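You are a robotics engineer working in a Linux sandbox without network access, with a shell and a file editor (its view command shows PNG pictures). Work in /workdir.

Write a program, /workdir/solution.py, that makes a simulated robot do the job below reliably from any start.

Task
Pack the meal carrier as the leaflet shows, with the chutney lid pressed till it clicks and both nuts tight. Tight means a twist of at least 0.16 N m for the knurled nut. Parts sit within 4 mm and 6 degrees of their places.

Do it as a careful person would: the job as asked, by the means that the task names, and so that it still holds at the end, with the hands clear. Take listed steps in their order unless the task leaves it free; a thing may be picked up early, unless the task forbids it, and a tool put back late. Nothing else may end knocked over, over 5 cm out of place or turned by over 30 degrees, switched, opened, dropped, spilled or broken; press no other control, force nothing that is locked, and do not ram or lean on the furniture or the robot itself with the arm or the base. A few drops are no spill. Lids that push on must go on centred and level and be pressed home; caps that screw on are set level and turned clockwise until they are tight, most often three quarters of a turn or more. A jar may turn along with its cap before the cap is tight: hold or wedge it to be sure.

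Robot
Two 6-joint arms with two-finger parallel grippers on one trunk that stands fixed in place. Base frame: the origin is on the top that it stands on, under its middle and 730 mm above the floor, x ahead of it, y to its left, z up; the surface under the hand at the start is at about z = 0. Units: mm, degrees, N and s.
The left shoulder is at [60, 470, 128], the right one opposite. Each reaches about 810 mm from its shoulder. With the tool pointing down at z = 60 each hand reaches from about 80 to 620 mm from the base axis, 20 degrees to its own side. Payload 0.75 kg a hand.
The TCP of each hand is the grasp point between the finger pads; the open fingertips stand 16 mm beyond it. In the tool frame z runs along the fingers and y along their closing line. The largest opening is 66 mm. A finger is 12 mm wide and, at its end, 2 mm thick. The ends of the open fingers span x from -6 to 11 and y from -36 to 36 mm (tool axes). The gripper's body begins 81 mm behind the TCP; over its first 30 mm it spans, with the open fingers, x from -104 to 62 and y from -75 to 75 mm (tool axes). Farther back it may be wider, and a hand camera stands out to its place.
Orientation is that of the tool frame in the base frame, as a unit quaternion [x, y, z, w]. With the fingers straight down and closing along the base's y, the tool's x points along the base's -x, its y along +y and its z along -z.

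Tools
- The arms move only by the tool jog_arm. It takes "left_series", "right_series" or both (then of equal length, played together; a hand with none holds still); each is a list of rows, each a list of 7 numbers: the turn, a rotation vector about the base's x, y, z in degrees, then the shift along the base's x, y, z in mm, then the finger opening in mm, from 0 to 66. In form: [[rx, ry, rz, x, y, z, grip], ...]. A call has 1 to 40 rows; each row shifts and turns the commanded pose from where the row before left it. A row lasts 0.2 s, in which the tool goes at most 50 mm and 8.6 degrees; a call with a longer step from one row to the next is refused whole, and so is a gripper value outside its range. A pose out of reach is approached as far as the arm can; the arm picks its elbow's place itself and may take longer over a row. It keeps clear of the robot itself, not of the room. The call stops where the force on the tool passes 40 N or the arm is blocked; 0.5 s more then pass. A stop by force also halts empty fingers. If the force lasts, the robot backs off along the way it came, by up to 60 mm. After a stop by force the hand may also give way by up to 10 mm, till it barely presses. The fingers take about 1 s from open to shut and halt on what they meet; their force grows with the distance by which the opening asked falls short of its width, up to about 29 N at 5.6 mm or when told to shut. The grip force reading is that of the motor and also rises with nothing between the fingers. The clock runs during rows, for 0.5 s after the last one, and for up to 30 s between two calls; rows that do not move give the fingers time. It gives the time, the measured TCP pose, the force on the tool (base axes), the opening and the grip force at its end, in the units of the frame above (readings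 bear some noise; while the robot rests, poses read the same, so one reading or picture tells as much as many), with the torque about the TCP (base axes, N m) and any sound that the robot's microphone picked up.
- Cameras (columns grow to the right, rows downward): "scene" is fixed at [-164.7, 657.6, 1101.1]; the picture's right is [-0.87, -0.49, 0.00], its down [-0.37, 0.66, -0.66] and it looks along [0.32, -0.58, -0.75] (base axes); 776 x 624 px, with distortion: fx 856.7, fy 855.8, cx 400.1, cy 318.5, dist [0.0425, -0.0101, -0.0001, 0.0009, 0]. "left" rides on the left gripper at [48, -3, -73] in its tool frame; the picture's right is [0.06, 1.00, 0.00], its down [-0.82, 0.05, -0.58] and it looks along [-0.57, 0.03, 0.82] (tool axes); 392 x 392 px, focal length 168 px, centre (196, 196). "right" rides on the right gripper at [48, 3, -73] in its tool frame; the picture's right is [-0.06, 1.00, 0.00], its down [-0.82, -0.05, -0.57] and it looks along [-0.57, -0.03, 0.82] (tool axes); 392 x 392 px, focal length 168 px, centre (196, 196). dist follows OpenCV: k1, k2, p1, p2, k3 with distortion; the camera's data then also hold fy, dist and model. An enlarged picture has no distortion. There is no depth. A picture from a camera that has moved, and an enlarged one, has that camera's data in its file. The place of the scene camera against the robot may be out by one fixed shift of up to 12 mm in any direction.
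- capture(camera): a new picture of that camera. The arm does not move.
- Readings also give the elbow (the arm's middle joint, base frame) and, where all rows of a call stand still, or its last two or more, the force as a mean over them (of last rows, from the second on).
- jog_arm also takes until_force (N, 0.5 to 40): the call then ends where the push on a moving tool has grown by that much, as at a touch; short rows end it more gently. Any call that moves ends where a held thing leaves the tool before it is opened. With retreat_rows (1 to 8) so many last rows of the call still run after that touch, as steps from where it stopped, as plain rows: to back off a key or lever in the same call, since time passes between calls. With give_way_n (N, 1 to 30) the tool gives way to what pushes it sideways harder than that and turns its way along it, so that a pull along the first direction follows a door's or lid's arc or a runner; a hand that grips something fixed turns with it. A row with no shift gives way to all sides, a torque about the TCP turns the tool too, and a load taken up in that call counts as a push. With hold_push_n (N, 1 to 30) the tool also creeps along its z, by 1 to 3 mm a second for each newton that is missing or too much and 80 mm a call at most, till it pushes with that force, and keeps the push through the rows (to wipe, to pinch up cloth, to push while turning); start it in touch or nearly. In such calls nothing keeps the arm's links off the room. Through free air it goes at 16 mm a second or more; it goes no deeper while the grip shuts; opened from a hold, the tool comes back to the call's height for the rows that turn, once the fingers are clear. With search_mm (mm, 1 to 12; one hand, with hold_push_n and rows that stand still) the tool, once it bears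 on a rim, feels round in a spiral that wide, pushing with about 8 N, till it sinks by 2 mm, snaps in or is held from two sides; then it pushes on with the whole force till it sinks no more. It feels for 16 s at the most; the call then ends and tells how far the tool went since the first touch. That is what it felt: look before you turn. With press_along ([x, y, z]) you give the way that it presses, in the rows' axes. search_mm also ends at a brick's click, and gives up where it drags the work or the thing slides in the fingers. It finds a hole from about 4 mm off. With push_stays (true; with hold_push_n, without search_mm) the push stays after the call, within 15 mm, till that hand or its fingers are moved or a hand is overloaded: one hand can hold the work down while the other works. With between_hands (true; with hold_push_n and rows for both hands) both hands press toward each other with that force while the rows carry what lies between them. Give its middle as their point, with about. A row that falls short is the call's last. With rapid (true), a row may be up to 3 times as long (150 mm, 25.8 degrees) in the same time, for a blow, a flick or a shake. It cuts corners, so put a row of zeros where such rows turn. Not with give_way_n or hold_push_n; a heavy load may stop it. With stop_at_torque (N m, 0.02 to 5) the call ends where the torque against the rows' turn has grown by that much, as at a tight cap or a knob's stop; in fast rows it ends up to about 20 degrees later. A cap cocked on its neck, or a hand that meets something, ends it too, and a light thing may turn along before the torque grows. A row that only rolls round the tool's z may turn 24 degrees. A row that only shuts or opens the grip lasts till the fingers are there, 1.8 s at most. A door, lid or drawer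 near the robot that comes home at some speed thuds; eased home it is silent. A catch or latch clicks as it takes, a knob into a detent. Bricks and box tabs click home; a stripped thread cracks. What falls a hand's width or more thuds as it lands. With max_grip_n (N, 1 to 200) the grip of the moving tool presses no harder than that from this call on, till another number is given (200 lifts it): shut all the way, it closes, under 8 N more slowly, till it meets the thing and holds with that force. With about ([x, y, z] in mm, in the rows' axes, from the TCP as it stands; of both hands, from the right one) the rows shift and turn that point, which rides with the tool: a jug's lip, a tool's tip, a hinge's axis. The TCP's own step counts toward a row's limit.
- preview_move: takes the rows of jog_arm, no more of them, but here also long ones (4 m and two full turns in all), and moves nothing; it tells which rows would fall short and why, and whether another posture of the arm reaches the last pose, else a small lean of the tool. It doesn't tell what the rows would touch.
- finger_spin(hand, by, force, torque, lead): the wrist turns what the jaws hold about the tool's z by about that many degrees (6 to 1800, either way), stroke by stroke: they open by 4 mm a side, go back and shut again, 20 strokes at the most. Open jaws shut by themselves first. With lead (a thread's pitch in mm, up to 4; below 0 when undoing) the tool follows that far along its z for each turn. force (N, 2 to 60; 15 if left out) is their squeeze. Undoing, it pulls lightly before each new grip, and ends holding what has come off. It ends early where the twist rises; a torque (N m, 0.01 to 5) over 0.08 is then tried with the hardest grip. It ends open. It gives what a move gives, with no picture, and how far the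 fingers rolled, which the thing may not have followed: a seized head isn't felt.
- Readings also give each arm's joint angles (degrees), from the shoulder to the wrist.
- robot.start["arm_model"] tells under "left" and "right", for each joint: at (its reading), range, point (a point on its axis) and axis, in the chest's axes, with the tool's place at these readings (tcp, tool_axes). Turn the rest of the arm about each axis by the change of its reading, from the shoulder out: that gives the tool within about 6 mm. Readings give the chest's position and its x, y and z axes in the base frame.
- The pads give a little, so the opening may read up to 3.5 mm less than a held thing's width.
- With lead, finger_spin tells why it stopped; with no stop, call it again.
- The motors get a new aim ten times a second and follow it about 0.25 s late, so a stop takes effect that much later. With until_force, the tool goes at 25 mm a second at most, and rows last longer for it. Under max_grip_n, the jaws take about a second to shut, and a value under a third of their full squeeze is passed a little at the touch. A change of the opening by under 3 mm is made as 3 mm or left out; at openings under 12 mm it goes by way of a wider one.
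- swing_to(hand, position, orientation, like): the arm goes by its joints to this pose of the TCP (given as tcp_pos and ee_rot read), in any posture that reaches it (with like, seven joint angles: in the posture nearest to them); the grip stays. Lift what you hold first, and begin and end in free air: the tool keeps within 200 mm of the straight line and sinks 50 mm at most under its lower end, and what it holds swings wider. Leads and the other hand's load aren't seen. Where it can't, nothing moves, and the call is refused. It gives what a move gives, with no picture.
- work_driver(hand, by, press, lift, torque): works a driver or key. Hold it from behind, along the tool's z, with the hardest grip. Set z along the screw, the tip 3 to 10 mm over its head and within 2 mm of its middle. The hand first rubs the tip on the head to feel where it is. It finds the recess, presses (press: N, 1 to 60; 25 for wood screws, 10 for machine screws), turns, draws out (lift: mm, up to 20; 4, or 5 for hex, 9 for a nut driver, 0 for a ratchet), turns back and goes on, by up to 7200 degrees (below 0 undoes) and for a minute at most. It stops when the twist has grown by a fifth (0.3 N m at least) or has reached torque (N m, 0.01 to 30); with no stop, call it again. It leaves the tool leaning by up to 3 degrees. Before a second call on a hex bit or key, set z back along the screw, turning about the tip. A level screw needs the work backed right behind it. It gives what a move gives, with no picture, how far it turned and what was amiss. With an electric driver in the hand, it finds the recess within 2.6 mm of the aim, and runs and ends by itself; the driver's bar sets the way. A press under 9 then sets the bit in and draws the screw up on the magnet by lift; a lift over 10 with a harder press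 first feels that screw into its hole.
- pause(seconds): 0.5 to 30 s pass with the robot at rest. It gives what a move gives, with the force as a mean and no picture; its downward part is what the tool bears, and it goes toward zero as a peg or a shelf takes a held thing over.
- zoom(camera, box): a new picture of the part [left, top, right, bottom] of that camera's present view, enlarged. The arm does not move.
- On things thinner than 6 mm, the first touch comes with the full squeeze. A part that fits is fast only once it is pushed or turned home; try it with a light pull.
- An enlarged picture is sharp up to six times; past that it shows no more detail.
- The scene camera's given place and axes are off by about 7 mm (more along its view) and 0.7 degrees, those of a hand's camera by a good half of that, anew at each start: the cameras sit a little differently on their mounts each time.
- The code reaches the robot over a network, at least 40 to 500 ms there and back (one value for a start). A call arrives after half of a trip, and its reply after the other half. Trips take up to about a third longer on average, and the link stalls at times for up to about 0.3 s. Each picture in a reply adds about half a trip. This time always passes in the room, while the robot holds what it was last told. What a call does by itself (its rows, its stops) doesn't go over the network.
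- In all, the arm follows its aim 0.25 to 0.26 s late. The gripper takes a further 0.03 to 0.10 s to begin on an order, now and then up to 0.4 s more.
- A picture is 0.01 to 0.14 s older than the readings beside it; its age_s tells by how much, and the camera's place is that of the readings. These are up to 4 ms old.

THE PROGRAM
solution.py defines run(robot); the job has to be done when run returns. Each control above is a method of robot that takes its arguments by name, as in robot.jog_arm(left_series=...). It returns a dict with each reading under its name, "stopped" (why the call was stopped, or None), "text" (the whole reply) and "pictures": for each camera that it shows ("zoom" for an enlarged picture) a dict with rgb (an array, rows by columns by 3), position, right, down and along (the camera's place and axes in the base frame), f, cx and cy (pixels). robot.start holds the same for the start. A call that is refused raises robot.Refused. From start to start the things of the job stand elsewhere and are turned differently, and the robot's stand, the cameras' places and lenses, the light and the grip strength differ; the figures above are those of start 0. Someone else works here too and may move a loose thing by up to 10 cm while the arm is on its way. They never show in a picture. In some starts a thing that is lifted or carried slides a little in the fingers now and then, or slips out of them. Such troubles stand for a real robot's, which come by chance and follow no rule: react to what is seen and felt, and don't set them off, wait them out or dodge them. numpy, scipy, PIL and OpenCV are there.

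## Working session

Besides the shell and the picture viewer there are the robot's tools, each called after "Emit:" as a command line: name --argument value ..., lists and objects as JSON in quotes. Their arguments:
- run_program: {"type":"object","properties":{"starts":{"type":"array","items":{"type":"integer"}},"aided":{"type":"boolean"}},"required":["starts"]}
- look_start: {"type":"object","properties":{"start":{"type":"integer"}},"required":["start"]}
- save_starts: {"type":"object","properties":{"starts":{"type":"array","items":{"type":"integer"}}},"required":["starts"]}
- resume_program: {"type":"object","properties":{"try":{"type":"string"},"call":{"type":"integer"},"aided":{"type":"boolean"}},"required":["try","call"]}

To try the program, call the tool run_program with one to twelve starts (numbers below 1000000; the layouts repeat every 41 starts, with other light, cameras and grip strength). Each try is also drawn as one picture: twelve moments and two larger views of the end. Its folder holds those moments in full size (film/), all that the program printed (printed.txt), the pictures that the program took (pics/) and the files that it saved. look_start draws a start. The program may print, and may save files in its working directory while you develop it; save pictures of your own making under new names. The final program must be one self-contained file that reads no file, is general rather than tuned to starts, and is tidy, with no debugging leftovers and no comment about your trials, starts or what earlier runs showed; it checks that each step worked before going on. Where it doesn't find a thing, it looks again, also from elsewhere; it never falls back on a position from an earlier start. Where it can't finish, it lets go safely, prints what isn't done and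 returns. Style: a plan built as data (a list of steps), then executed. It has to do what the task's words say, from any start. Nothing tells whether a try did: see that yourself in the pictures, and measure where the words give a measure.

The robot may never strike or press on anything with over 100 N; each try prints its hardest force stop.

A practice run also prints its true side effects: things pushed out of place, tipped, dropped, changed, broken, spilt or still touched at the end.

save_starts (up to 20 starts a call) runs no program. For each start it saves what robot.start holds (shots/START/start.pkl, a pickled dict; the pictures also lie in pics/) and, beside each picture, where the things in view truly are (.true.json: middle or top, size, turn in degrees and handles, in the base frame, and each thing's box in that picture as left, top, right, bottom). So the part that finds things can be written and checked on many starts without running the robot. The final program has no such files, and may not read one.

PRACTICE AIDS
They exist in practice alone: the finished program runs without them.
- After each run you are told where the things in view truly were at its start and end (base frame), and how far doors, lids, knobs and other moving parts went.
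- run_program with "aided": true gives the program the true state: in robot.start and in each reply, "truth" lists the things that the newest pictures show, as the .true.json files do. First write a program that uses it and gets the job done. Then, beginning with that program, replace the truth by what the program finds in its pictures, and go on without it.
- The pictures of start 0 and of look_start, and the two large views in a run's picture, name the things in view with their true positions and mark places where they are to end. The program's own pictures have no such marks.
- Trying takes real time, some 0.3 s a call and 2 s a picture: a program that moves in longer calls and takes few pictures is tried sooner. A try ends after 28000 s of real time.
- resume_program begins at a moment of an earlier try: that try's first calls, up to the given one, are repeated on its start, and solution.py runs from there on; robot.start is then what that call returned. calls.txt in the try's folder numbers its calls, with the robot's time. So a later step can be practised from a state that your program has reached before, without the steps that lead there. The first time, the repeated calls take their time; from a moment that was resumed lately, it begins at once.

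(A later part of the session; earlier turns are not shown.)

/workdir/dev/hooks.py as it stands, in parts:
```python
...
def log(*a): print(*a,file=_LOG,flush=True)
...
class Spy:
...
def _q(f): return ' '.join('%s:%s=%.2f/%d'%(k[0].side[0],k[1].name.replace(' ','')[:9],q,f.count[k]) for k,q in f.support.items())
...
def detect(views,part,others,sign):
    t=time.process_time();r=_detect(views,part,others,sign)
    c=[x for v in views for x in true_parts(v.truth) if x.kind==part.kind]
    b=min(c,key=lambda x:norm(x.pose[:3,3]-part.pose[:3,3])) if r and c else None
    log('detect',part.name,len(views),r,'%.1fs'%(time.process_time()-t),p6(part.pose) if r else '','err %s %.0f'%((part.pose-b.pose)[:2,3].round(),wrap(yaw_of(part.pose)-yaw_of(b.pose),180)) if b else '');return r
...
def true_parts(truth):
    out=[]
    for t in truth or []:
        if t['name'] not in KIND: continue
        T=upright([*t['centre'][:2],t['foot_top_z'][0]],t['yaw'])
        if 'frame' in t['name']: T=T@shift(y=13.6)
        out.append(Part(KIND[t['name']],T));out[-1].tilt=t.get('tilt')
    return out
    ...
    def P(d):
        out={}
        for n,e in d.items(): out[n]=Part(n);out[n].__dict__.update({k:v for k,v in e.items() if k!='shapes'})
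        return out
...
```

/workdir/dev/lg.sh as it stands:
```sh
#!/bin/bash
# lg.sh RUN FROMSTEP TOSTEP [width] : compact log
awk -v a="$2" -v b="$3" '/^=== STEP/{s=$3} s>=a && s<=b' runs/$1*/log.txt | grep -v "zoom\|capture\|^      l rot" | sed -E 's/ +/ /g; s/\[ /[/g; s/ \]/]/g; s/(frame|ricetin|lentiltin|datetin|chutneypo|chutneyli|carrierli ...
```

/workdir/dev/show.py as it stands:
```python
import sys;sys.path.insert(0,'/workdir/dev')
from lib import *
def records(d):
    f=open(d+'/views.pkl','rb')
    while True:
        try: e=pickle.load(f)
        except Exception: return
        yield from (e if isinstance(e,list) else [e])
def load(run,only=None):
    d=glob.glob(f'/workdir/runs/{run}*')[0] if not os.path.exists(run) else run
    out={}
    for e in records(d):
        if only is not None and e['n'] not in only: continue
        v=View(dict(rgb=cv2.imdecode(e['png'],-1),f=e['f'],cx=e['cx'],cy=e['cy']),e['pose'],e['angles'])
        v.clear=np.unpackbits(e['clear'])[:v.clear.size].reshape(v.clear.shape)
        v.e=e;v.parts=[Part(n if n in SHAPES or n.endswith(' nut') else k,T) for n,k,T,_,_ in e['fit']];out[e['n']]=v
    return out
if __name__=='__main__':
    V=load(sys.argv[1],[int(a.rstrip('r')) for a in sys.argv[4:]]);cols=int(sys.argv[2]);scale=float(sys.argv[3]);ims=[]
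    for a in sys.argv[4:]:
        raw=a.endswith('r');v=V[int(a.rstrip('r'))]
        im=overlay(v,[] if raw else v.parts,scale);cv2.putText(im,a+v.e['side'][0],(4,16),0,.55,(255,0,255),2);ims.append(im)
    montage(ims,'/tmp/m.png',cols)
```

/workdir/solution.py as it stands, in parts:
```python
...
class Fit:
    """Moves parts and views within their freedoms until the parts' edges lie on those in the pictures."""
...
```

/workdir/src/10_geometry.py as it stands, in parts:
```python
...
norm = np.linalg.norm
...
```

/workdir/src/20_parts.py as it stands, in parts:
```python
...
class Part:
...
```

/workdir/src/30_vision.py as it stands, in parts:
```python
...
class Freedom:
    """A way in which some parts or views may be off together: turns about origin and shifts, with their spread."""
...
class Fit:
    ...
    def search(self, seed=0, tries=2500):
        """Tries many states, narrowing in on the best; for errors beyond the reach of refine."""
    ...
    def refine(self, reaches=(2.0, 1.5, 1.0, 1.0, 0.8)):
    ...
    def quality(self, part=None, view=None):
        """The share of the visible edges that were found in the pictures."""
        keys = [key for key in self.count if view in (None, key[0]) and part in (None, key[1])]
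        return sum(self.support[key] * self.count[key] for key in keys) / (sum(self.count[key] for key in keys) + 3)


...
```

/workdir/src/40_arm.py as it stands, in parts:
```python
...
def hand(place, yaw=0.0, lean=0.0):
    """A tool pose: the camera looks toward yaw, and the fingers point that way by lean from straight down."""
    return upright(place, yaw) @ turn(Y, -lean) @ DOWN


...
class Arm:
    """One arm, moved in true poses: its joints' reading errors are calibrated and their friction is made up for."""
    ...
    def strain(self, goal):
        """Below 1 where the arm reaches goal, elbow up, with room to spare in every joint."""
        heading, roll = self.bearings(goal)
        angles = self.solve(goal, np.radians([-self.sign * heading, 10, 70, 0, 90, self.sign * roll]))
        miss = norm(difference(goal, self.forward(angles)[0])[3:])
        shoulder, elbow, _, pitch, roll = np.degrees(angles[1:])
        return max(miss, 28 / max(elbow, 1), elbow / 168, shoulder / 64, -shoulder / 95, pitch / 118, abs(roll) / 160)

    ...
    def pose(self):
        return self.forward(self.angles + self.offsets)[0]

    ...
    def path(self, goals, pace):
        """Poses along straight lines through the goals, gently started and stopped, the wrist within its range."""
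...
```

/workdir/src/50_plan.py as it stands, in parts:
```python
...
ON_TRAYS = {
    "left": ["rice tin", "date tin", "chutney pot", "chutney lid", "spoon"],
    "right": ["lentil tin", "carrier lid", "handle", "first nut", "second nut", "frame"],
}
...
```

```bash
cd /workdir; dev/lg.sh 017_start11 10 10 170 | head -40; python dev/show.py 017_start11 3 1.3 $(grep -A60 'left the tool' runs/017_start11/log.txt | grep -o '#[0-9]* \(zoom\|capture\)' | head -6 | sed 's/#//; s/ .*/r/')
```

```text
=== STEP 10 put on handle from call 294 cpu 93 wall 913 rss 263
 #295 t=537 r 20 [472.6, -351.3, 147.2] F [-1.8, -0.4, -1.7] w 65.8 0.1 
locate handle True r:ha.89/322 rot [0. 0. 0.] mm [0. 0.1 0.8] at [486.1 -354.5 4.8] tilt [0. 0.] yaw 91.6
 #297 t=540 r 7 [471.9, -351.7, 82.6] F [1.7, -0.1, -0.1] w 39.8 0.2 
 #298 t=541 r 5 [475.4, -351.3, 86.6] F [2.1, 0.9, 0] w 39.8 0.0 
reach 2 calls within 2 miss [0.1 -0.4 -0.1 -1.2] lean 1.1
locate handle True r:ha.89/340 rot [0. 0. -0.1] mm [0.3 -0.5 0.1] at [486.3 -354.9 4.9] tilt [0. 0.] yaw 91.5
 #300 t=544 r 8 [470.4, -352.7, 49.8] F [-0.7, 0.6, -0.8] w 39.8 0.1 
 #301 t=546 r 5 [475.7, -351.6, 49.7] F [3.6, 0.8, -0.2] w 39.8 0.1 
reach 2 calls within 1.2 miss [-0.1 -0.5 -0.5 0.9] lean 0.9
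locate handle True r:ha.87/302 rot [0. 0. 0.] mm [0.1 -0. 0.2] at [486.4 -355. 5.] tilt [0. 0.] yaw 91.5
 #303 t=548 r 3 [474.9, -351.9, 49.4] F [3.6, 2.3, -0.8] w 39.8 0.0 
reach 1 calls within 1.2 miss [0.5 0.3 -0.2 1.4] lean 0.8
 #304 t=549 r 2 {'max_grip_n': 200} [474.1, -352.1, 49.5] F [1.2, 0.3, 0.3] w 12.8 32.7 [0.02, -0.08, 0]
 #305 t=551 r 8 [473.7, -351.8, 85.2] F [-2.8, -0.9, -1.9] w 12.8 32.9 
 #306 t=553 r 36 [476.5, -350.1, 174.7] F [0.5, 0.1, -2.5] w 0.0 25.6 STOP stopped in row 6 (right hand): the held thing left the tool; the commanded pose is now the meas
TROUBLE Trouble('the right arm was stopped (stopped in row 6 (right hand): the held thing left the tool; the commanded pose is now the measured one)')
RECOVER
 #307 t=555 r 2 {'max_grip_n': 200} [476.4, -350.2, 175] F [0.1, 0.3, -0.4] w 21.1 0.1 [0, 0.07, 0]
 #308 t=557 r 9 [477.3, -350.1, 213.6] F [-1.3, -0.2, -0.7] w 21.1 0.1 
 #309 t=558 r 3 [477.2, -350.3, 226.1] F [-4.2, -0.2, -3.4] w 66.0 0.1 
detect handle 1 True 2.8s [459.5 -356. 4.] tilt [0. 0.] yaw -87.3 err [22. -1.] -0
detect handle 1 True 1.4s [516.2 -297.1 4.] tilt [0. 0.] yaw -88.5 err [78. 58.] -2
=== STEP 10 put on handle from call 311 cpu 98 wall 954 rss 263
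 #312 t=566 r 9 [503.8, -293.2, 146.3] F [-0.6, 0.3, 0.4] w 66.0 0.1 
locate handle True r:ha.45/323 rot [0. 0. -0.] mm [0.2 1.7 -0.4] at [516.4 -295.4 3.6] tilt [0. 0.] yaw 91.5
 #314 t=568 r 7 [501.8, -295.3, 81.1] F [-0.2, -0.4, -1.3] w 40.0 0.1 
 #315 t=570 r 3 [503.8, -294.2, 83.8] F [-2.2, -1.1, -0.7] w 40.0 0.1 
reach 2 calls within 2 miss [0.1 1.7 0.9 0.6] lean 0.3
locate handle True r:ha.44/346 rot [0. 0. -0.7] mm [-2.3 0.4 0.4] at [514.1 -295. 4.] tilt [0. 0.] yaw 90.8
 #317 t=572 r 8 [500.7, -292.2, 49.2] F [-0.7, 0.6, -0.5] w 40.0 0.0 
 #318 t=574 r 4 [503.9, -292.6, 49.2] F [3.6, 1.6, -0.3] w 40.0 0.0 
reach 2 calls within 1.2 miss [0.5 -0.7 -0.5 0.5] lean 0.8
locate handle True r:ha.50/303 rot [0. 0. 0.1] mm [0. 0.2 -0.6] at [514.1 -294.8 3.4] tilt [0. 0.] yaw 91.0
 #320 t=576 r 3 [501.5, -292.8, 49.6] F [-1.1, 0.3, -1.2] w 40.0 0.1 
 #321 t=577 r 3 [502.9, -292.3, 49.5] F [2.9, 0.3, 0.3] w 40.0 0.0 
reach 2 calls within 1.2 miss [-0.1 0.3 -0.6 -0.3] lean 0.5
 #322 t=578 r 2 {'max_grip_n': 200} [503, -292.6, 49.6] F [4.4, 1, -0.4] w 0.0 25.6 [0.04, 0.08, -0.01]
 #323 t=580 r 2 {'max_grip_n': 200} [503, -292.5, 49.8] F [1.9, 0.5, -0.4] w 40.0 0.1 [-0.05, -0.09, 0.02]
 #324 t=583 r 9 [503.9, -291.5, 97.7] F [1.4, 1.5, 0.6] w 40.0 0.0 
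```

View /tmp/m.png

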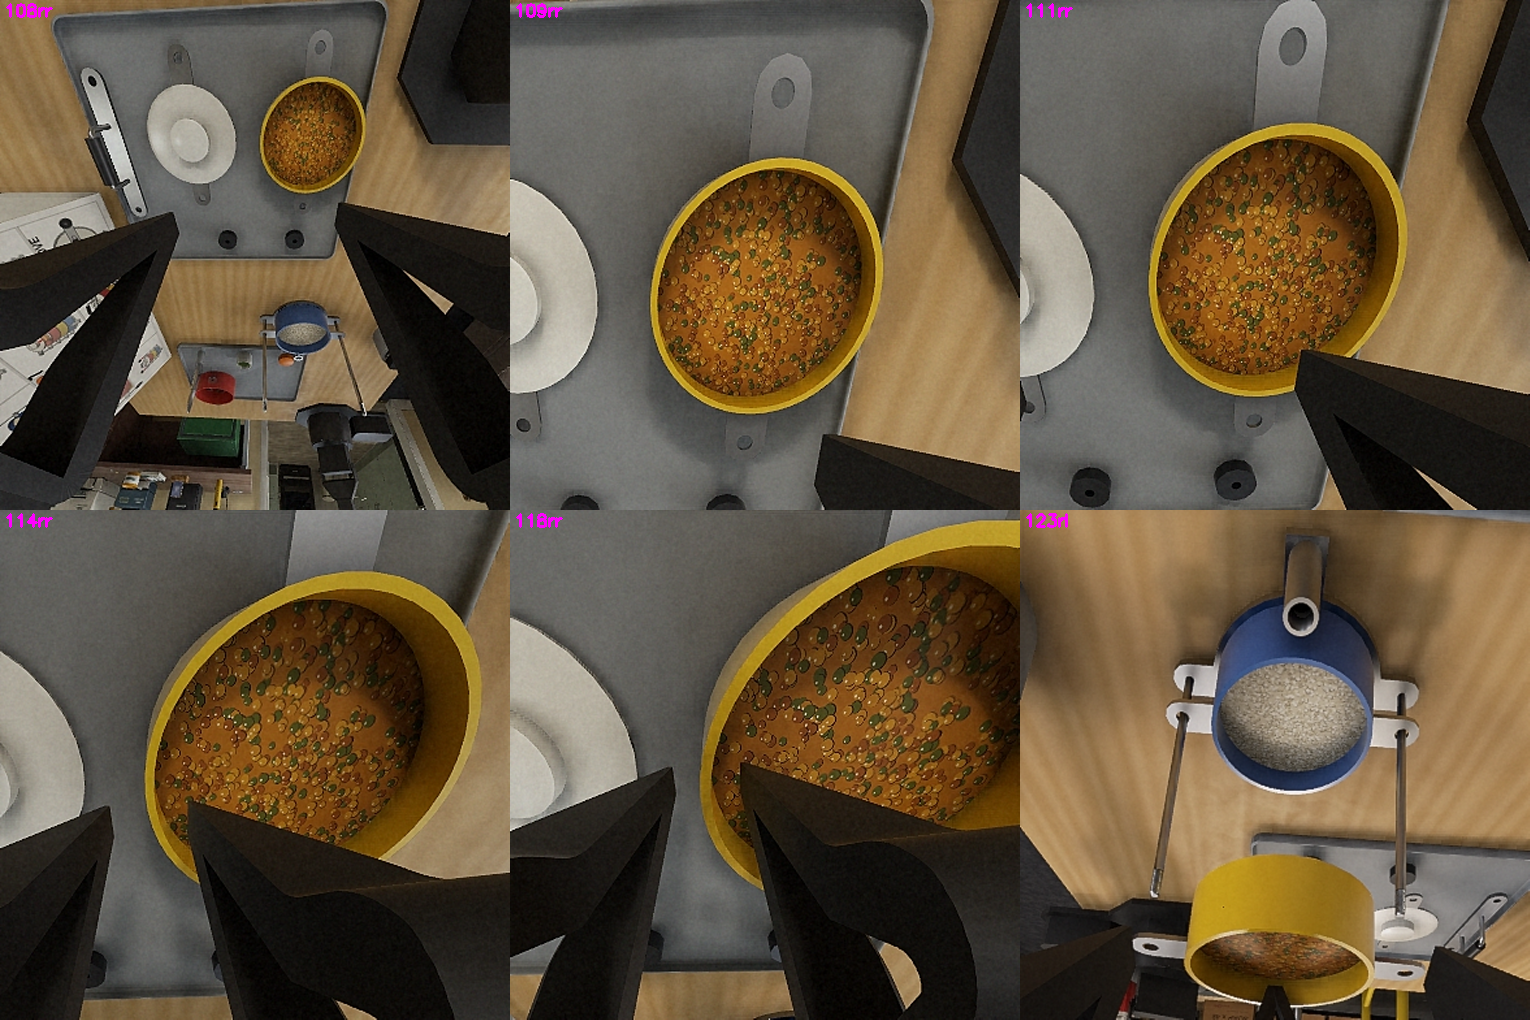

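```bash
cd /workdir; ls runs/017_start11 | head -20; python dev/show.py 017_start11 3 1.3 310r 311r 313r 316r 319r $(awk '/#324/{f=1} f' runs/017_start11/log.txt | grep -o '#[0-9]* \(zoom\|capture\)' | head -4 | sed 's/#//; s/ .*/r/'); python - <<'E'
import sys;sys.path.insert(0,'/workdir/dev')
from show import *
V=load('017_start11',[310,311])
for t in V[310].e['truth']: print(t)
E
```

```text
calls.txt
film
film.png
log.txt
pics
printed.txt
solution.py
states.pkl
views.pkl
{'name': 'meal carrier frame', 'centre': [213.0, -25.0, 84.0], 'size': [166.0, 139.0, 168.0], 'yaw': -179.0, 'tilt': 0, 'foot_top_z': [0.0, 168.0]}
{'name': 'rice meal tin', 'centre': [213.0, -38.0, 26.0], 'size': [166.0, 105.0, 42.0], 'yaw': 1.0, 'tilt': 0, 'foot_top_z': [5.0, 47.0]}
{'name': 'lentil meal tin', 'centre': [213.0, -39.0, 68.0], 'size': [166.0, 105.0, 42.0], 'yaw': -180.0, 'tilt': 0, 'foot_top_z': [47.0, 89.0]}
{'name': 'date meal tin', 'centre': [213.0, -40.0, 110.0], 'size': [166.0, 105.0, 42.0], 'yaw': 1.0, 'tilt': 0, 'foot_top_z': [89.0, 131.0]}
{'name': 'chutney pot', 'centre': [213.0, -40.0, 106.0], 'size': [37.0, 37.0, 26.0], 'yaw': -56.0, 'tilt': 0, 'foot_top_z': [93.0, 119.0]}
{'name': 'meal carrier lid', 'centre': [214.0, -39.0, 139.0], 'size': [166.0, 104.0, 16.0], 'yaw': 1.0, 'tilt': 0, 'foot_top_z': [131.0, 147.0]}
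{'name': 'carrying handle', 'centre': [438.0, -355.0, 13.0], 'size': [166.0, 22.0, 47.0], 'yaw': -87.0, 'tilt': 97, 'foot_top_z': [-1.0, 26.0]}
{'name': 'carrier spoon', 'centre': [435.0, 95.0, 67.0], 'size': [30.0, 8.0, 127.0], 'yaw': -90.0, 'tilt': 0, 'foot_top_z': [4.0, 131.0]}
{'name': 'chutney lid', 'centre': [213.0, -40.0, 122.0], 'size': [36.0, 36.0, 15.0], 'yaw': -115.0, 'tilt': 0, 'foot_top_z': [114.0, 129.0]}
{'name': 'knurled nut', 'centre': [247.0, -239.0, 12.0], 'size': [28.0, 28.0, 15.0], 'yaw': -88.0, 'tilt': 0, 'foot_top_z': [4.0, 19.0]}
{'name': 'knurled nut', 'centre': [347.0, -236.0, 12.0], 'size': [28.0, 28.0, 15.0], 'yaw': -88.0, 'tilt': 0, 'foot_top_z': [4.0, 19.0]}
{'name': 'carrier parts tray', 'centre': [340.0, -336.0, 6.0], 'size': [280.0, 310.0, 12.0], 'yaw': -88.0, 'tilt': 0, 'foot_top_z': [0.0, 12.0]}
{'name': 'meal tin tray', 'centre': [335.0, 200.0, 17.0], 'size': [280.0, 310.0, 34.0], 'yaw': -90.0, 'tilt': 0, 'foot_top_z': [0.0, 34.0]}
{'name': 'meal carrier leaflet', 'centre': [615.0, -90.0, 133.0], 'size': [420.0, 193.0, 265.0], 'yaw': -89.0, 'tilt': 0, 'foot_top_z': [0.0, 265.0]}
```

View /tmp/m.png

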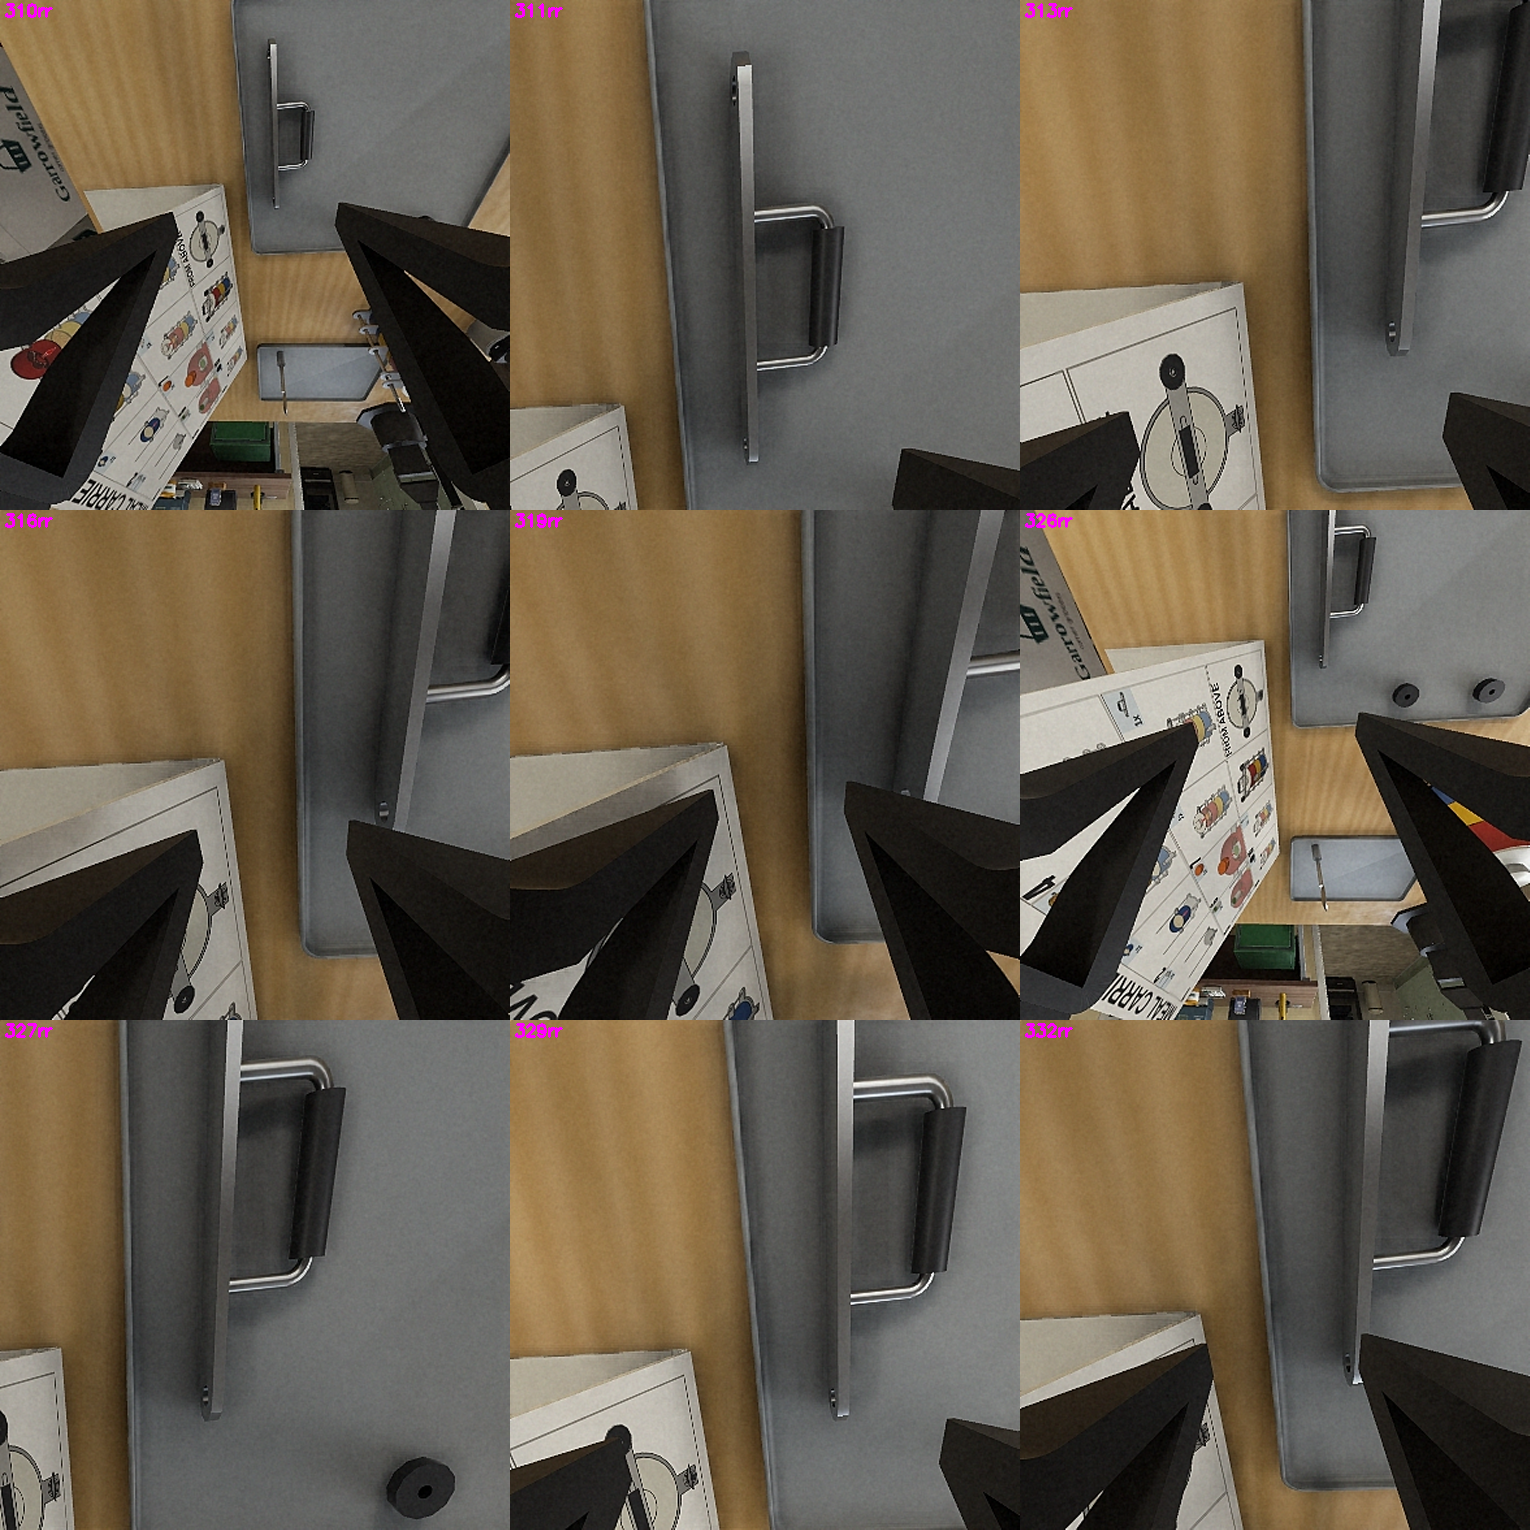

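```bash
cd /workdir; grep -h '^locate' runs/017_start{1,2,4,5,7,8,10,12}/log.txt | python3 -c "
import sys,re,collections
D=collections.defaultdict(list)
for l in sys.stdin:
    m=re.match(r'locate (.*?) (True|False) (.*?) rot',l);q=re.findall(r'=([\d.]+)/(\d+)',m[3]);n=sum(int(b) for a,b in q)
    D[m[1]].append((round(sum(float(a)*int(b) for a,b in q)/(n+3),2),m[2][0]))
for k,v in D.items(): print(k,len(v),sorted(v)[:7],sorted(v)[len(v)//2])
"; cat dev/det_test1.py; cat dev/mock.py | head -70
```

```text
frame 24 [(0.8, 'T'), (0.82, 'T'), (0.82, 'T'), (0.83, 'T'), (0.83, 'T'), (0.83, 'T'), (0.84, 'T')] (0.86, 'T')
rice tin 24 [(0.63, 'T'), (0.63, 'T'), (0.63, 'T'), (0.64, 'T'), (0.65, 'T'), (0.66, 'T'), (0.71, 'T')] (0.74, 'T')
lentil tin 30 [(0.69, 'T'), (0.69, 'T'), (0.71, 'T'), (0.71, 'T'), (0.73, 'T'), (0.74, 'T'), (0.75, 'T')] (0.83, 'T')
date tin 24 [(0.71, 'T'), (0.72, 'T'), (0.73, 'T'), (0.74, 'T'), (0.74, 'T'), (0.75, 'T'), (0.75, 'T')] (0.79, 'T')
chutney pot 24 [(0.66, 'T'), (0.67, 'T'), (0.7, 'T'), (0.71, 'T'), (0.72, 'T'), (0.72, 'T'), (0.72, 'T')] (0.75, 'T')
chutney lid 28 [(0.14, 'F'), (0.16, 'F'), (0.89, 'T'), (0.91, 'T'), (0.92, 'T'), (0.92, 'T'), (0.92, 'T')] (0.95, 'T')
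carrier lid 27 [(0.83, 'T'), (0.84, 'T'), (0.86, 'T'), (0.87, 'T'), (0.87, 'T'), (0.88, 'T'), (0.88, 'T')] (0.91, 'T')
handle 24 [(0.71, 'T'), (0.79, 'T'), (0.79, 'T'), (0.82, 'T'), (0.83, 'T'), (0.84, 'T'), (0.84, 'T')] (0.89, 'T')
first nut 24 [(0.67, 'T'), (0.7, 'T'), (0.7, 'T'), (0.71, 'T'), (0.72, 'T'), (0.72, 'T'), (0.72, 'T')] (0.74, 'T')
second nut 26 [(0.03, 'F'), (0.61, 'T'), (0.66, 'T'), (0.66, 'T'), (0.67, 'T'), (0.69, 'T'), (0.7, 'T')] (0.74, 'T')
spoon 24 [(0.59, 'T'), (0.59, 'T'), (0.61, 'T'), (0.62, 'T'), (0.66, 'T'), (0.7, 'T'), (0.7, 'T')] (0.73, 'T')
import sys,time;sys.path.insert(0,'/workdir/dev')
from show import *
for r in sys.argv[1:]:
    d=glob.glob(f'/workdir/runs/{r}')[0]
    ns=[e['n'] for e,_ in zip(records(d),range(8))];V=list(load(d,ns).values())
    for side,vs in (('left',V[:4]),('right',V[4:])):
        known=[];sg=1 if side=='left' else -1
        for name in ON_TRAYS[side]:
            p=Part(name)
            if detect(vs,p,known,sg): known.append(p)
        for p in known:
            out=[]
            for v in vs:
                q=Part(p.name);DBG.clear()
                if detect([v],q,[k for k in known if k is not p],sg):
                    e=norm(q.pose[:2,3]-p.pose[:2,3]);y=0 if p.kind in DISCS else wrap(yaw_of(q.pose)-yaw_of(p.pose),360 if p.kind=='frame' else 180)
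                    out.append(('ok' if e<6 and abs(y)<8 else 'BAD %d,%d'%(e,y))+'/%.2f'%max(x[1] for x in DBG))
                else: out.append('-')
            print(r,p.name.ljust(12),*[o.ljust(16) for o in out],flush=True)
# smoke test of the control flow: ideal kinematics, no pictures
import sys,pickle,os,glob,json
os.makedirs('/tmp/mock',exist_ok=True);os.chdir('/tmp/mock')
G={}
for f in sorted(glob.glob('/workdir/src/*.py')): exec(compile(open(f).read(),f,'exec'),G)
globals().update(G)
START=pickle.load(open('/workdir/shots/0/start.pkl','rb'))
FAULTS=set(sys.argv[1:])
W={n:upright(p,y) for n,p,y in [('rice tin',(240,235,4),-90),('date tin',(390,236,4),-90),('chutney pot',(311,100,4),0),('chutney lid',(211,100,4),0),('spoon',(416,96,4),-90),('lentil tin',(238,-357,4),-90),('carrier lid',(372,-356,4),-90),('handle',(466,-341,4),-90),('first nut',(241,-222,4),0),('second nut',(341,-222,4),0),('frame',(356,-66,0),-83)]}
SEAT={s.part:s.seat for s in PLAN[::-1] if s.action=='put on'}
class Robot:
    class Refused(Exception): pass
    def __init__(s):
        s.start=START;s.r=dict(START,stopped=None,text='');s.t=0;s.held={};s.n=0;s.tq=0
        s.T={h:pose(Rotation.from_quat(START[h+'_ee_rot']).as_matrix(),START[h+'_tcp_pos']) for h in('left','right')}
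    def out(s,h,stop=None,text=''):
        a=ARMS[h];q=np.degrees(a.solve(s.T[h],a.angles));s.n+=1
        s.r=dict(s.r,stopped=stop,text=text,clock=s.t,pictures={});s.r.update({h+'_tcp_pos':s.T[h][:3,3].round(1).tolist(),h+'_ee_rot':Rotation.from_matrix(s.T[h][:3,:3]).as_quat().tolist(),h+'_joint angles':np.insert(q,2,0).tolist(),h+'_ft_torque':[0,0,s.tq]});return s.r
    def swing_to(s,hand,position,orientation,like): json.dumps([position,orientation,like]);return s.out(hand)
    def jog_arm(s,left_series=None,right_series=None,**o):
        json.dumps([left_series,right_series,o]);h='left' if left_series else 'right';rows=left_series or right_series;assert 1<=len(rows)<=40
        for r in rows:
            assert norm(r[3:6])<=50 and norm(r[:3])<=24 and 0<=r[6]<=66,r;s.t+=.2
            if r[6]==0 and h not in s.held:
                c=[n for n in W if min(norm((W[n]@turn(Z,d)@g)[:3,3]-s.T[h][:3,3]) for g in HANDLING[Part(n).kind].grips for d in HANDLING[Part(n).kind].turns)<6]
                if c: s.held[h]=c[0],inv(s.T[h])@W[c[0]]
            if r[6]>0 and h in s.held:
                n,_=s.held.pop(h);s.tq=0
                if n in SEAT and W[n][2,3]>W['frame'][2,3]+SEAT[n][2]-5 and 'nut' not in n or 'nut' in n and W[n][2,3]>155.5 and n not in THREAD: W[n][2,3]=SEAT[n][2];THREAD.add(n)
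            s.r[h+'_gripper_width']=HANDLING[Part(s.held[h][0]).kind].width if h in s.held else r[6]
            s.T[h]=twist(np.r_[np.radians(r[:3]),r[3:6]],s.T[h][:3,3])@s.T[h]
            if h in s.held:
                n,H=s.held[h]
                if 'nut' in n and n in THREAD:
                    W[n][2,3]+=r[2]/360;s.tq=max(0,(152.3-W[n][2,3])*3.6)
                    if s.tq>o.get('stop_at_torque',9): return s.out(h,'torque')
                else: W[n]=s.T[h]@H
                if n in FAULTS and W[n][2,3]>22: FAULTS.discard(n);s.held.pop(h);W[n][2,3]=4*(n!='frame');s.r[h+'_gripper_width']=0;return s.out(h,'left the tool')
        return s.out(h,None,'heard: snap' if 'hold_push_n' in o else '')
THREAD=set();ARMS={}
_i=Arm.__init__
def init(s,r,side): _i(s,r,side);ARMS[side]=s
Arm.__init__=init
class V:
    def __init__(s,a): s.pose=a.pose@a.mount;s.eye=s.pose[:3,3];s.base=s.pose
class F:
    def __init__(s,*a): pass
    def refine(s): return s
    def quality(s,*a,**k): return .8
Arm.look=lambda s,*a:V(s);Arm.calibrate=lambda *a:None;Fingers.mask=lambda *a:None
def _detect(views,part,others,sign): part.pose=W[part.name].copy();return True
def _measure(a,b,stack,part,pads,leeway):
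    for v in(a,b): v.pose=inv(levelled(W['frame'])@shift(z=-W['frame'][2,3]))@v.base
    part.pose=inv(W['frame']@shift(z=-W['frame'][2,3]))@W[part.name] if pads is None else part.pose
    if 'stuck' in FAULTS and part.name=='lentil tin': part.pose=shift(z=30)@part.pose
    return F()
robot=Robot();pk=Packer(robot)
G.update(Fit=F,fitted=lambda *a:F(),detect=_detect,measure=_measure,Packer=lambda r:pk)
G['run'](robot);print('calls',robot.n,'time',round(robot.t))
for n in W: print(n,(inv(W['frame'])@W[n])[:3,3].round(1),end='; ')
```

```bash
cd /workdir; export OMP_NUM_THREADS=1 OPENBLAS_NUM_THREADS=1; cat > dev/loc_test.py <<'E'
# quality of recorded locate views under the present code
import sys,re;sys.path.insert(0,'/workdir/dev')
from show import *
from collections import defaultdict
cv2.setNumThreads(1);D=defaultdict(list)
for d in sorted(glob.glob('/workdir/runs/%s'%sys.argv[1])):
    L=open(d+'/log.txt').read().split('\n');P={}
    for i,l in enumerate(L):
        m=re.match(r'locate (.*?) True',l)
        if m: P[int(re.search(r'#(\d+)',L[i-1]).group(1))]=m[1]
    for n,v in load(d,P).items():
        part=[p for p in v.parts if p.name==P[n]][0];g=[part]+[p for p in v.parts if p.name=='spoon stand'];o=[p for p in v.parts if p not in g]
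        D[P[n]].append(round(Fit([v],g,[Freedom(g,part.pose[:3,3],(.3,.3,4),(4,4,1.5))],o).refine().quality(),2))
for k,v in D.items(): print(k,len(v),sorted(v)[:8],sorted(v)[len(v)//2])
E
python dev/loc_test.py '017_start*' > /tmp/o1.txt & cat > dev/det_test.py <<'E'
import sys,time;sys.path.insert(0,'/workdir/dev')
from show import *
cv2.setNumThreads(1)
Q=[];_q=Fit.solve
def solve(s,*a): _q(s,*a);Q.append(s.quality());return s
Fit.solve=solve
for d in sorted(glob.glob(f'/workdir/runs/{sys.argv[1]}')):
    ns=[e['n'] for e,_ in zip(records(d),range(8))];V=list(load(d,ns).values());out=[]
    for side,vs in (('left',V[:4]),('right',V[4:])):
        known=[];sg=1 if side=='left' else -1;T=[t for v in vs for t in true_parts(v.e['truth'] or [])]
        for name in ON_TRAYS[side]:
            p=Part(name);Q.clear()
            if detect(vs,p,known,sg):
                known.append(p);e=min([norm(t.pose[:2,3]-p.pose[:2,3]) for t in T if t.kind==p.kind],default=-1)
                out.append('%s %.2f/%d'%(name[:2]+name[-3:],max(Q),e))
            else: out.append(name+' MISSING %.2f'%max(Q,default=0))
    print(d[-8:],*out,flush=True)
E
python dev/det_test.py '017_start*'; wait; cat /tmp/o1.txt
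```

```text
7_start1 ritin 0.73/4 datin 0.75/6 chpot 0.79/5 chlid 0.86/4 spoon 0.71/6 letin 0.88/6 calid 0.86/8 hadle 0.84/8 finut 0.90/6 senut 0.89/7 frame 0.82/7
_start10 ritin 0.74/7 datin 0.81/8 chpot 0.82/7 chlid 0.85/7 spoon 0.74/8 letin 0.86/3 calid 0.86/3 hadle 0.79/4 finut 0.91/3 senut 0.90/3 frame 0.80/4
_start11 ritin 0.79/6 datin 0.89/6 chpot 0.92/6 chlid 0.90/6 spoon 0.81/7 letin 0.90/10 calid 0.88/10 hadle 0.90/10 finut 0.91/9 senut 0.89/10 frame 0.86/9
_start12 ritin 0.82/4 datin 0.89/7 chpot 0.94/5 chlid 0.90/4 spoon 0.81/7 letin 0.87/5 calid 0.83/6 hadle 0.78/8 finut 0.87/6 senut 0.87/6 frame 0.72/8
7_start2 ritin 0.68/4 datin 0.72/5 chpot 0.78/5 chlid 0.81/5 spoon 0.68/7 letin 0.87/1 calid 0.88/4 hadle 0.84/4 finut 0.91/2 senut 0.91/3 frame 0.87/6
7_start4 ritin 0.81/4 datin 0.80/7 chpot 0.85/8 chlid 0.86/7 spoon 0.74/9 letin 0.77/3 calid 0.87/4 hadle 0.82/5 finut 0.88/4 senut 0.88/4 frame 0.75/8
7_start5 ritin 0.87/8 datin 0.89/11 chpot 0.89/10 chlid 0.92/9 spoon 0.85/13 letin 0.93/4 calid 0.91/7 hadle 0.90/9 finut 0.92/6 senut 0.92/7 frame 0.91/9
7_start7 ritin 0.81/9 datin 0.81/9 chpot 0.83/8 chlid 0.83/7 spoon 0.72/9 letin 0.90/9 calid 0.91/11 hadle 0.86/12 finut 0.92/11 senut 0.90/12 frame 0.84/15
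7_start8 ritin 0.74/10 datin 0.81/11 chpot 0.85/13 chlid 0.83/12 spoon 0.69/13 letin 0.91/5 calid 0.87/8 hadle 0.84/10 finut 0.92/8 senut 0.90/9 frame 0.86/12
frame 27 [0.79, 0.8, 0.81, 0.81, 0.82, 0.82, 0.83, 0.85] 0.87
rice tin 27 [0.63, 0.63, 0.63, 0.64, 0.64, 0.65, 0.66, 0.66] 0.73
lentil tin 36 [0.66, 0.67, 0.68, 0.69, 0.69, 0.69, 0.7, 0.71] 0.76
date tin 27 [0.62, 0.64, 0.65, 0.65, 0.66, 0.68, 0.69, 0.69] 0.71
chutney pot 27 [0.62, 0.63, 0.63, 0.64, 0.64, 0.64, 0.65, 0.65] 0.66
chutney lid 29 [0.91, 0.91, 0.93, 0.93, 0.93, 0.93, 0.93, 0.93] 0.94
carrier lid 30 [0.83, 0.85, 0.85, 0.87, 0.87, 0.88, 0.88, 0.88] 0.92
handle 71 [0.39, 0.42, 0.42, 0.42, 0.43, 0.43, 0.43, 0.43] 0.54
first nut 24 [0.69, 0.69, 0.7, 0.7, 0.71, 0.72, 0.72, 0.73] 0.74
second nut 25 [0.62, 0.65, 0.67, 0.69, 0.7, 0.7, 0.71, 0.71] 0.75
spoon 24 [0.59, 0.61, 0.61, 0.62, 0.64, 0.68, 0.7, 0.7] 0.74
```

```bash
cd /workdir; cat > /tmp/reach.py <<'E'
import sys;sys.path.insert(0,'/workdir/dev')
from show import *
S=pickle.load(open('/workdir/shots/0/start.pkl','rb'))
class R: start=S
print(S['arm_model']['left']['range'])
for side,spots in (('left',[(245,240),(425,110),(220,110),(400,200),(450,60)]),('right',[(238,-365),(372,-370),(466,-355),(245,-235),(345,-235)])):
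    a=Arm(R,side)
    for p in spots:
        for lean in (-35,40):
            print(side,p,lean,' '.join('%4.2f'%min(a.strain(hand((*p,20),y,lean)),9) for y in range(-180,180,30)))
a=Arm(R,'left');print([round(a.strain(hand((225,32,z),y,l)),2) for z in (75,190) for y,l in((-90,50),(90,-50))])
E
python /tmp/reach.py
```

```text
[[-175.0, 175.0], [-104.0, 70.0], [0.0, 0.0], [2.0, 178.0], [-175.0, 175.0], [-105.0, 126.0], [-175.0, 175.0]]
left (245, 240) -35 0.85 0.78 0.71 0.68 0.72 0.71 0.67 0.74 0.81 0.88 0.92 0.91
left (245, 240) 40 0.97 0.89 0.84 0.89 0.94 0.92 0.86 0.86 0.92 1.00 1.10 1.06
left (425, 110) -35 0.58 0.59 0.78 1.10 9.00 9.00 1.16 0.78 0.60 0.58 0.81 0.82
left (425, 110) 40 8.98 0.82 0.69 0.61 0.66 0.66 0.60 0.69 0.81 5.74 9.00 9.00
left (220, 110) -35 0.69 0.61 0.72 0.81 0.83 0.78 0.68 0.64 0.73 0.79 0.80 0.77
left (220, 110) 40 0.88 0.80 0.74 0.80 0.85 0.78 0.76 0.83 0.91 1.02 1.10 0.98
left (400, 200) -35 0.71 0.63 0.63 0.78 0.88 0.90 0.83 0.70 0.59 0.68 0.74 0.80
left (400, 200) 40 0.95 0.84 0.76 0.70 0.76 0.77 0.72 0.73 0.81 0.90 1.02 1.08
left (450, 60) -35 0.62 0.77 9.00 9.00 9.00 9.00 9.00 1.85 0.75 0.64 0.90 0.86
left (450, 60) 40 9.00 4.66 0.76 0.57 0.58 0.57 0.59 0.78 9.00 9.00 9.00 9.00
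right (238, -365) -35 0.99 1.03 0.99 0.92 0.86 0.80 0.76 0.75 0.76 0.80 0.86 0.92
right (238, -365) 40 1.05 1.12 1.05 0.98 0.93 0.92 1.00 1.04 1.00 0.93 0.93 0.98
right (372, -370) -35 0.88 0.88 0.83 0.76 0.69 0.68 0.74 0.75 0.70 0.67 0.75 0.82
right (372, -370) 40 1.06 1.08 0.98 0.89 0.83 0.83 0.89 0.90 0.85 0.82 0.88 0.96
right (466, -355) -35 0.76 0.76 0.71 0.63 0.65 0.79 0.87 0.87 0.79 0.66 0.63 0.71
right (466, -355) 40 1.05 1.06 0.93 0.83 0.76 0.72 0.78 0.78 0.73 0.76 0.83 0.93
right (245, -235) -35 0.85 0.90 0.92 0.88 0.81 0.73 0.67 0.71 0.72 0.68 0.70 0.77
right (245, -235) 40 0.96 1.05 1.10 1.00 0.92 0.86 0.85 0.92 0.93 0.89 0.83 0.89
right (345, -235) -35 0.79 0.83 0.82 0.77 0.69 0.64 0.75 0.80 0.79 0.71 0.63 0.72
right (345, -235) 40 0.97 1.09 1.04 0.93 0.85 0.78 0.80 0.85 0.84 0.77 0.81 0.88
[np.float64(0.74), np.float64(0.74), np.float64(0.68), np.float64(0.73)]
```

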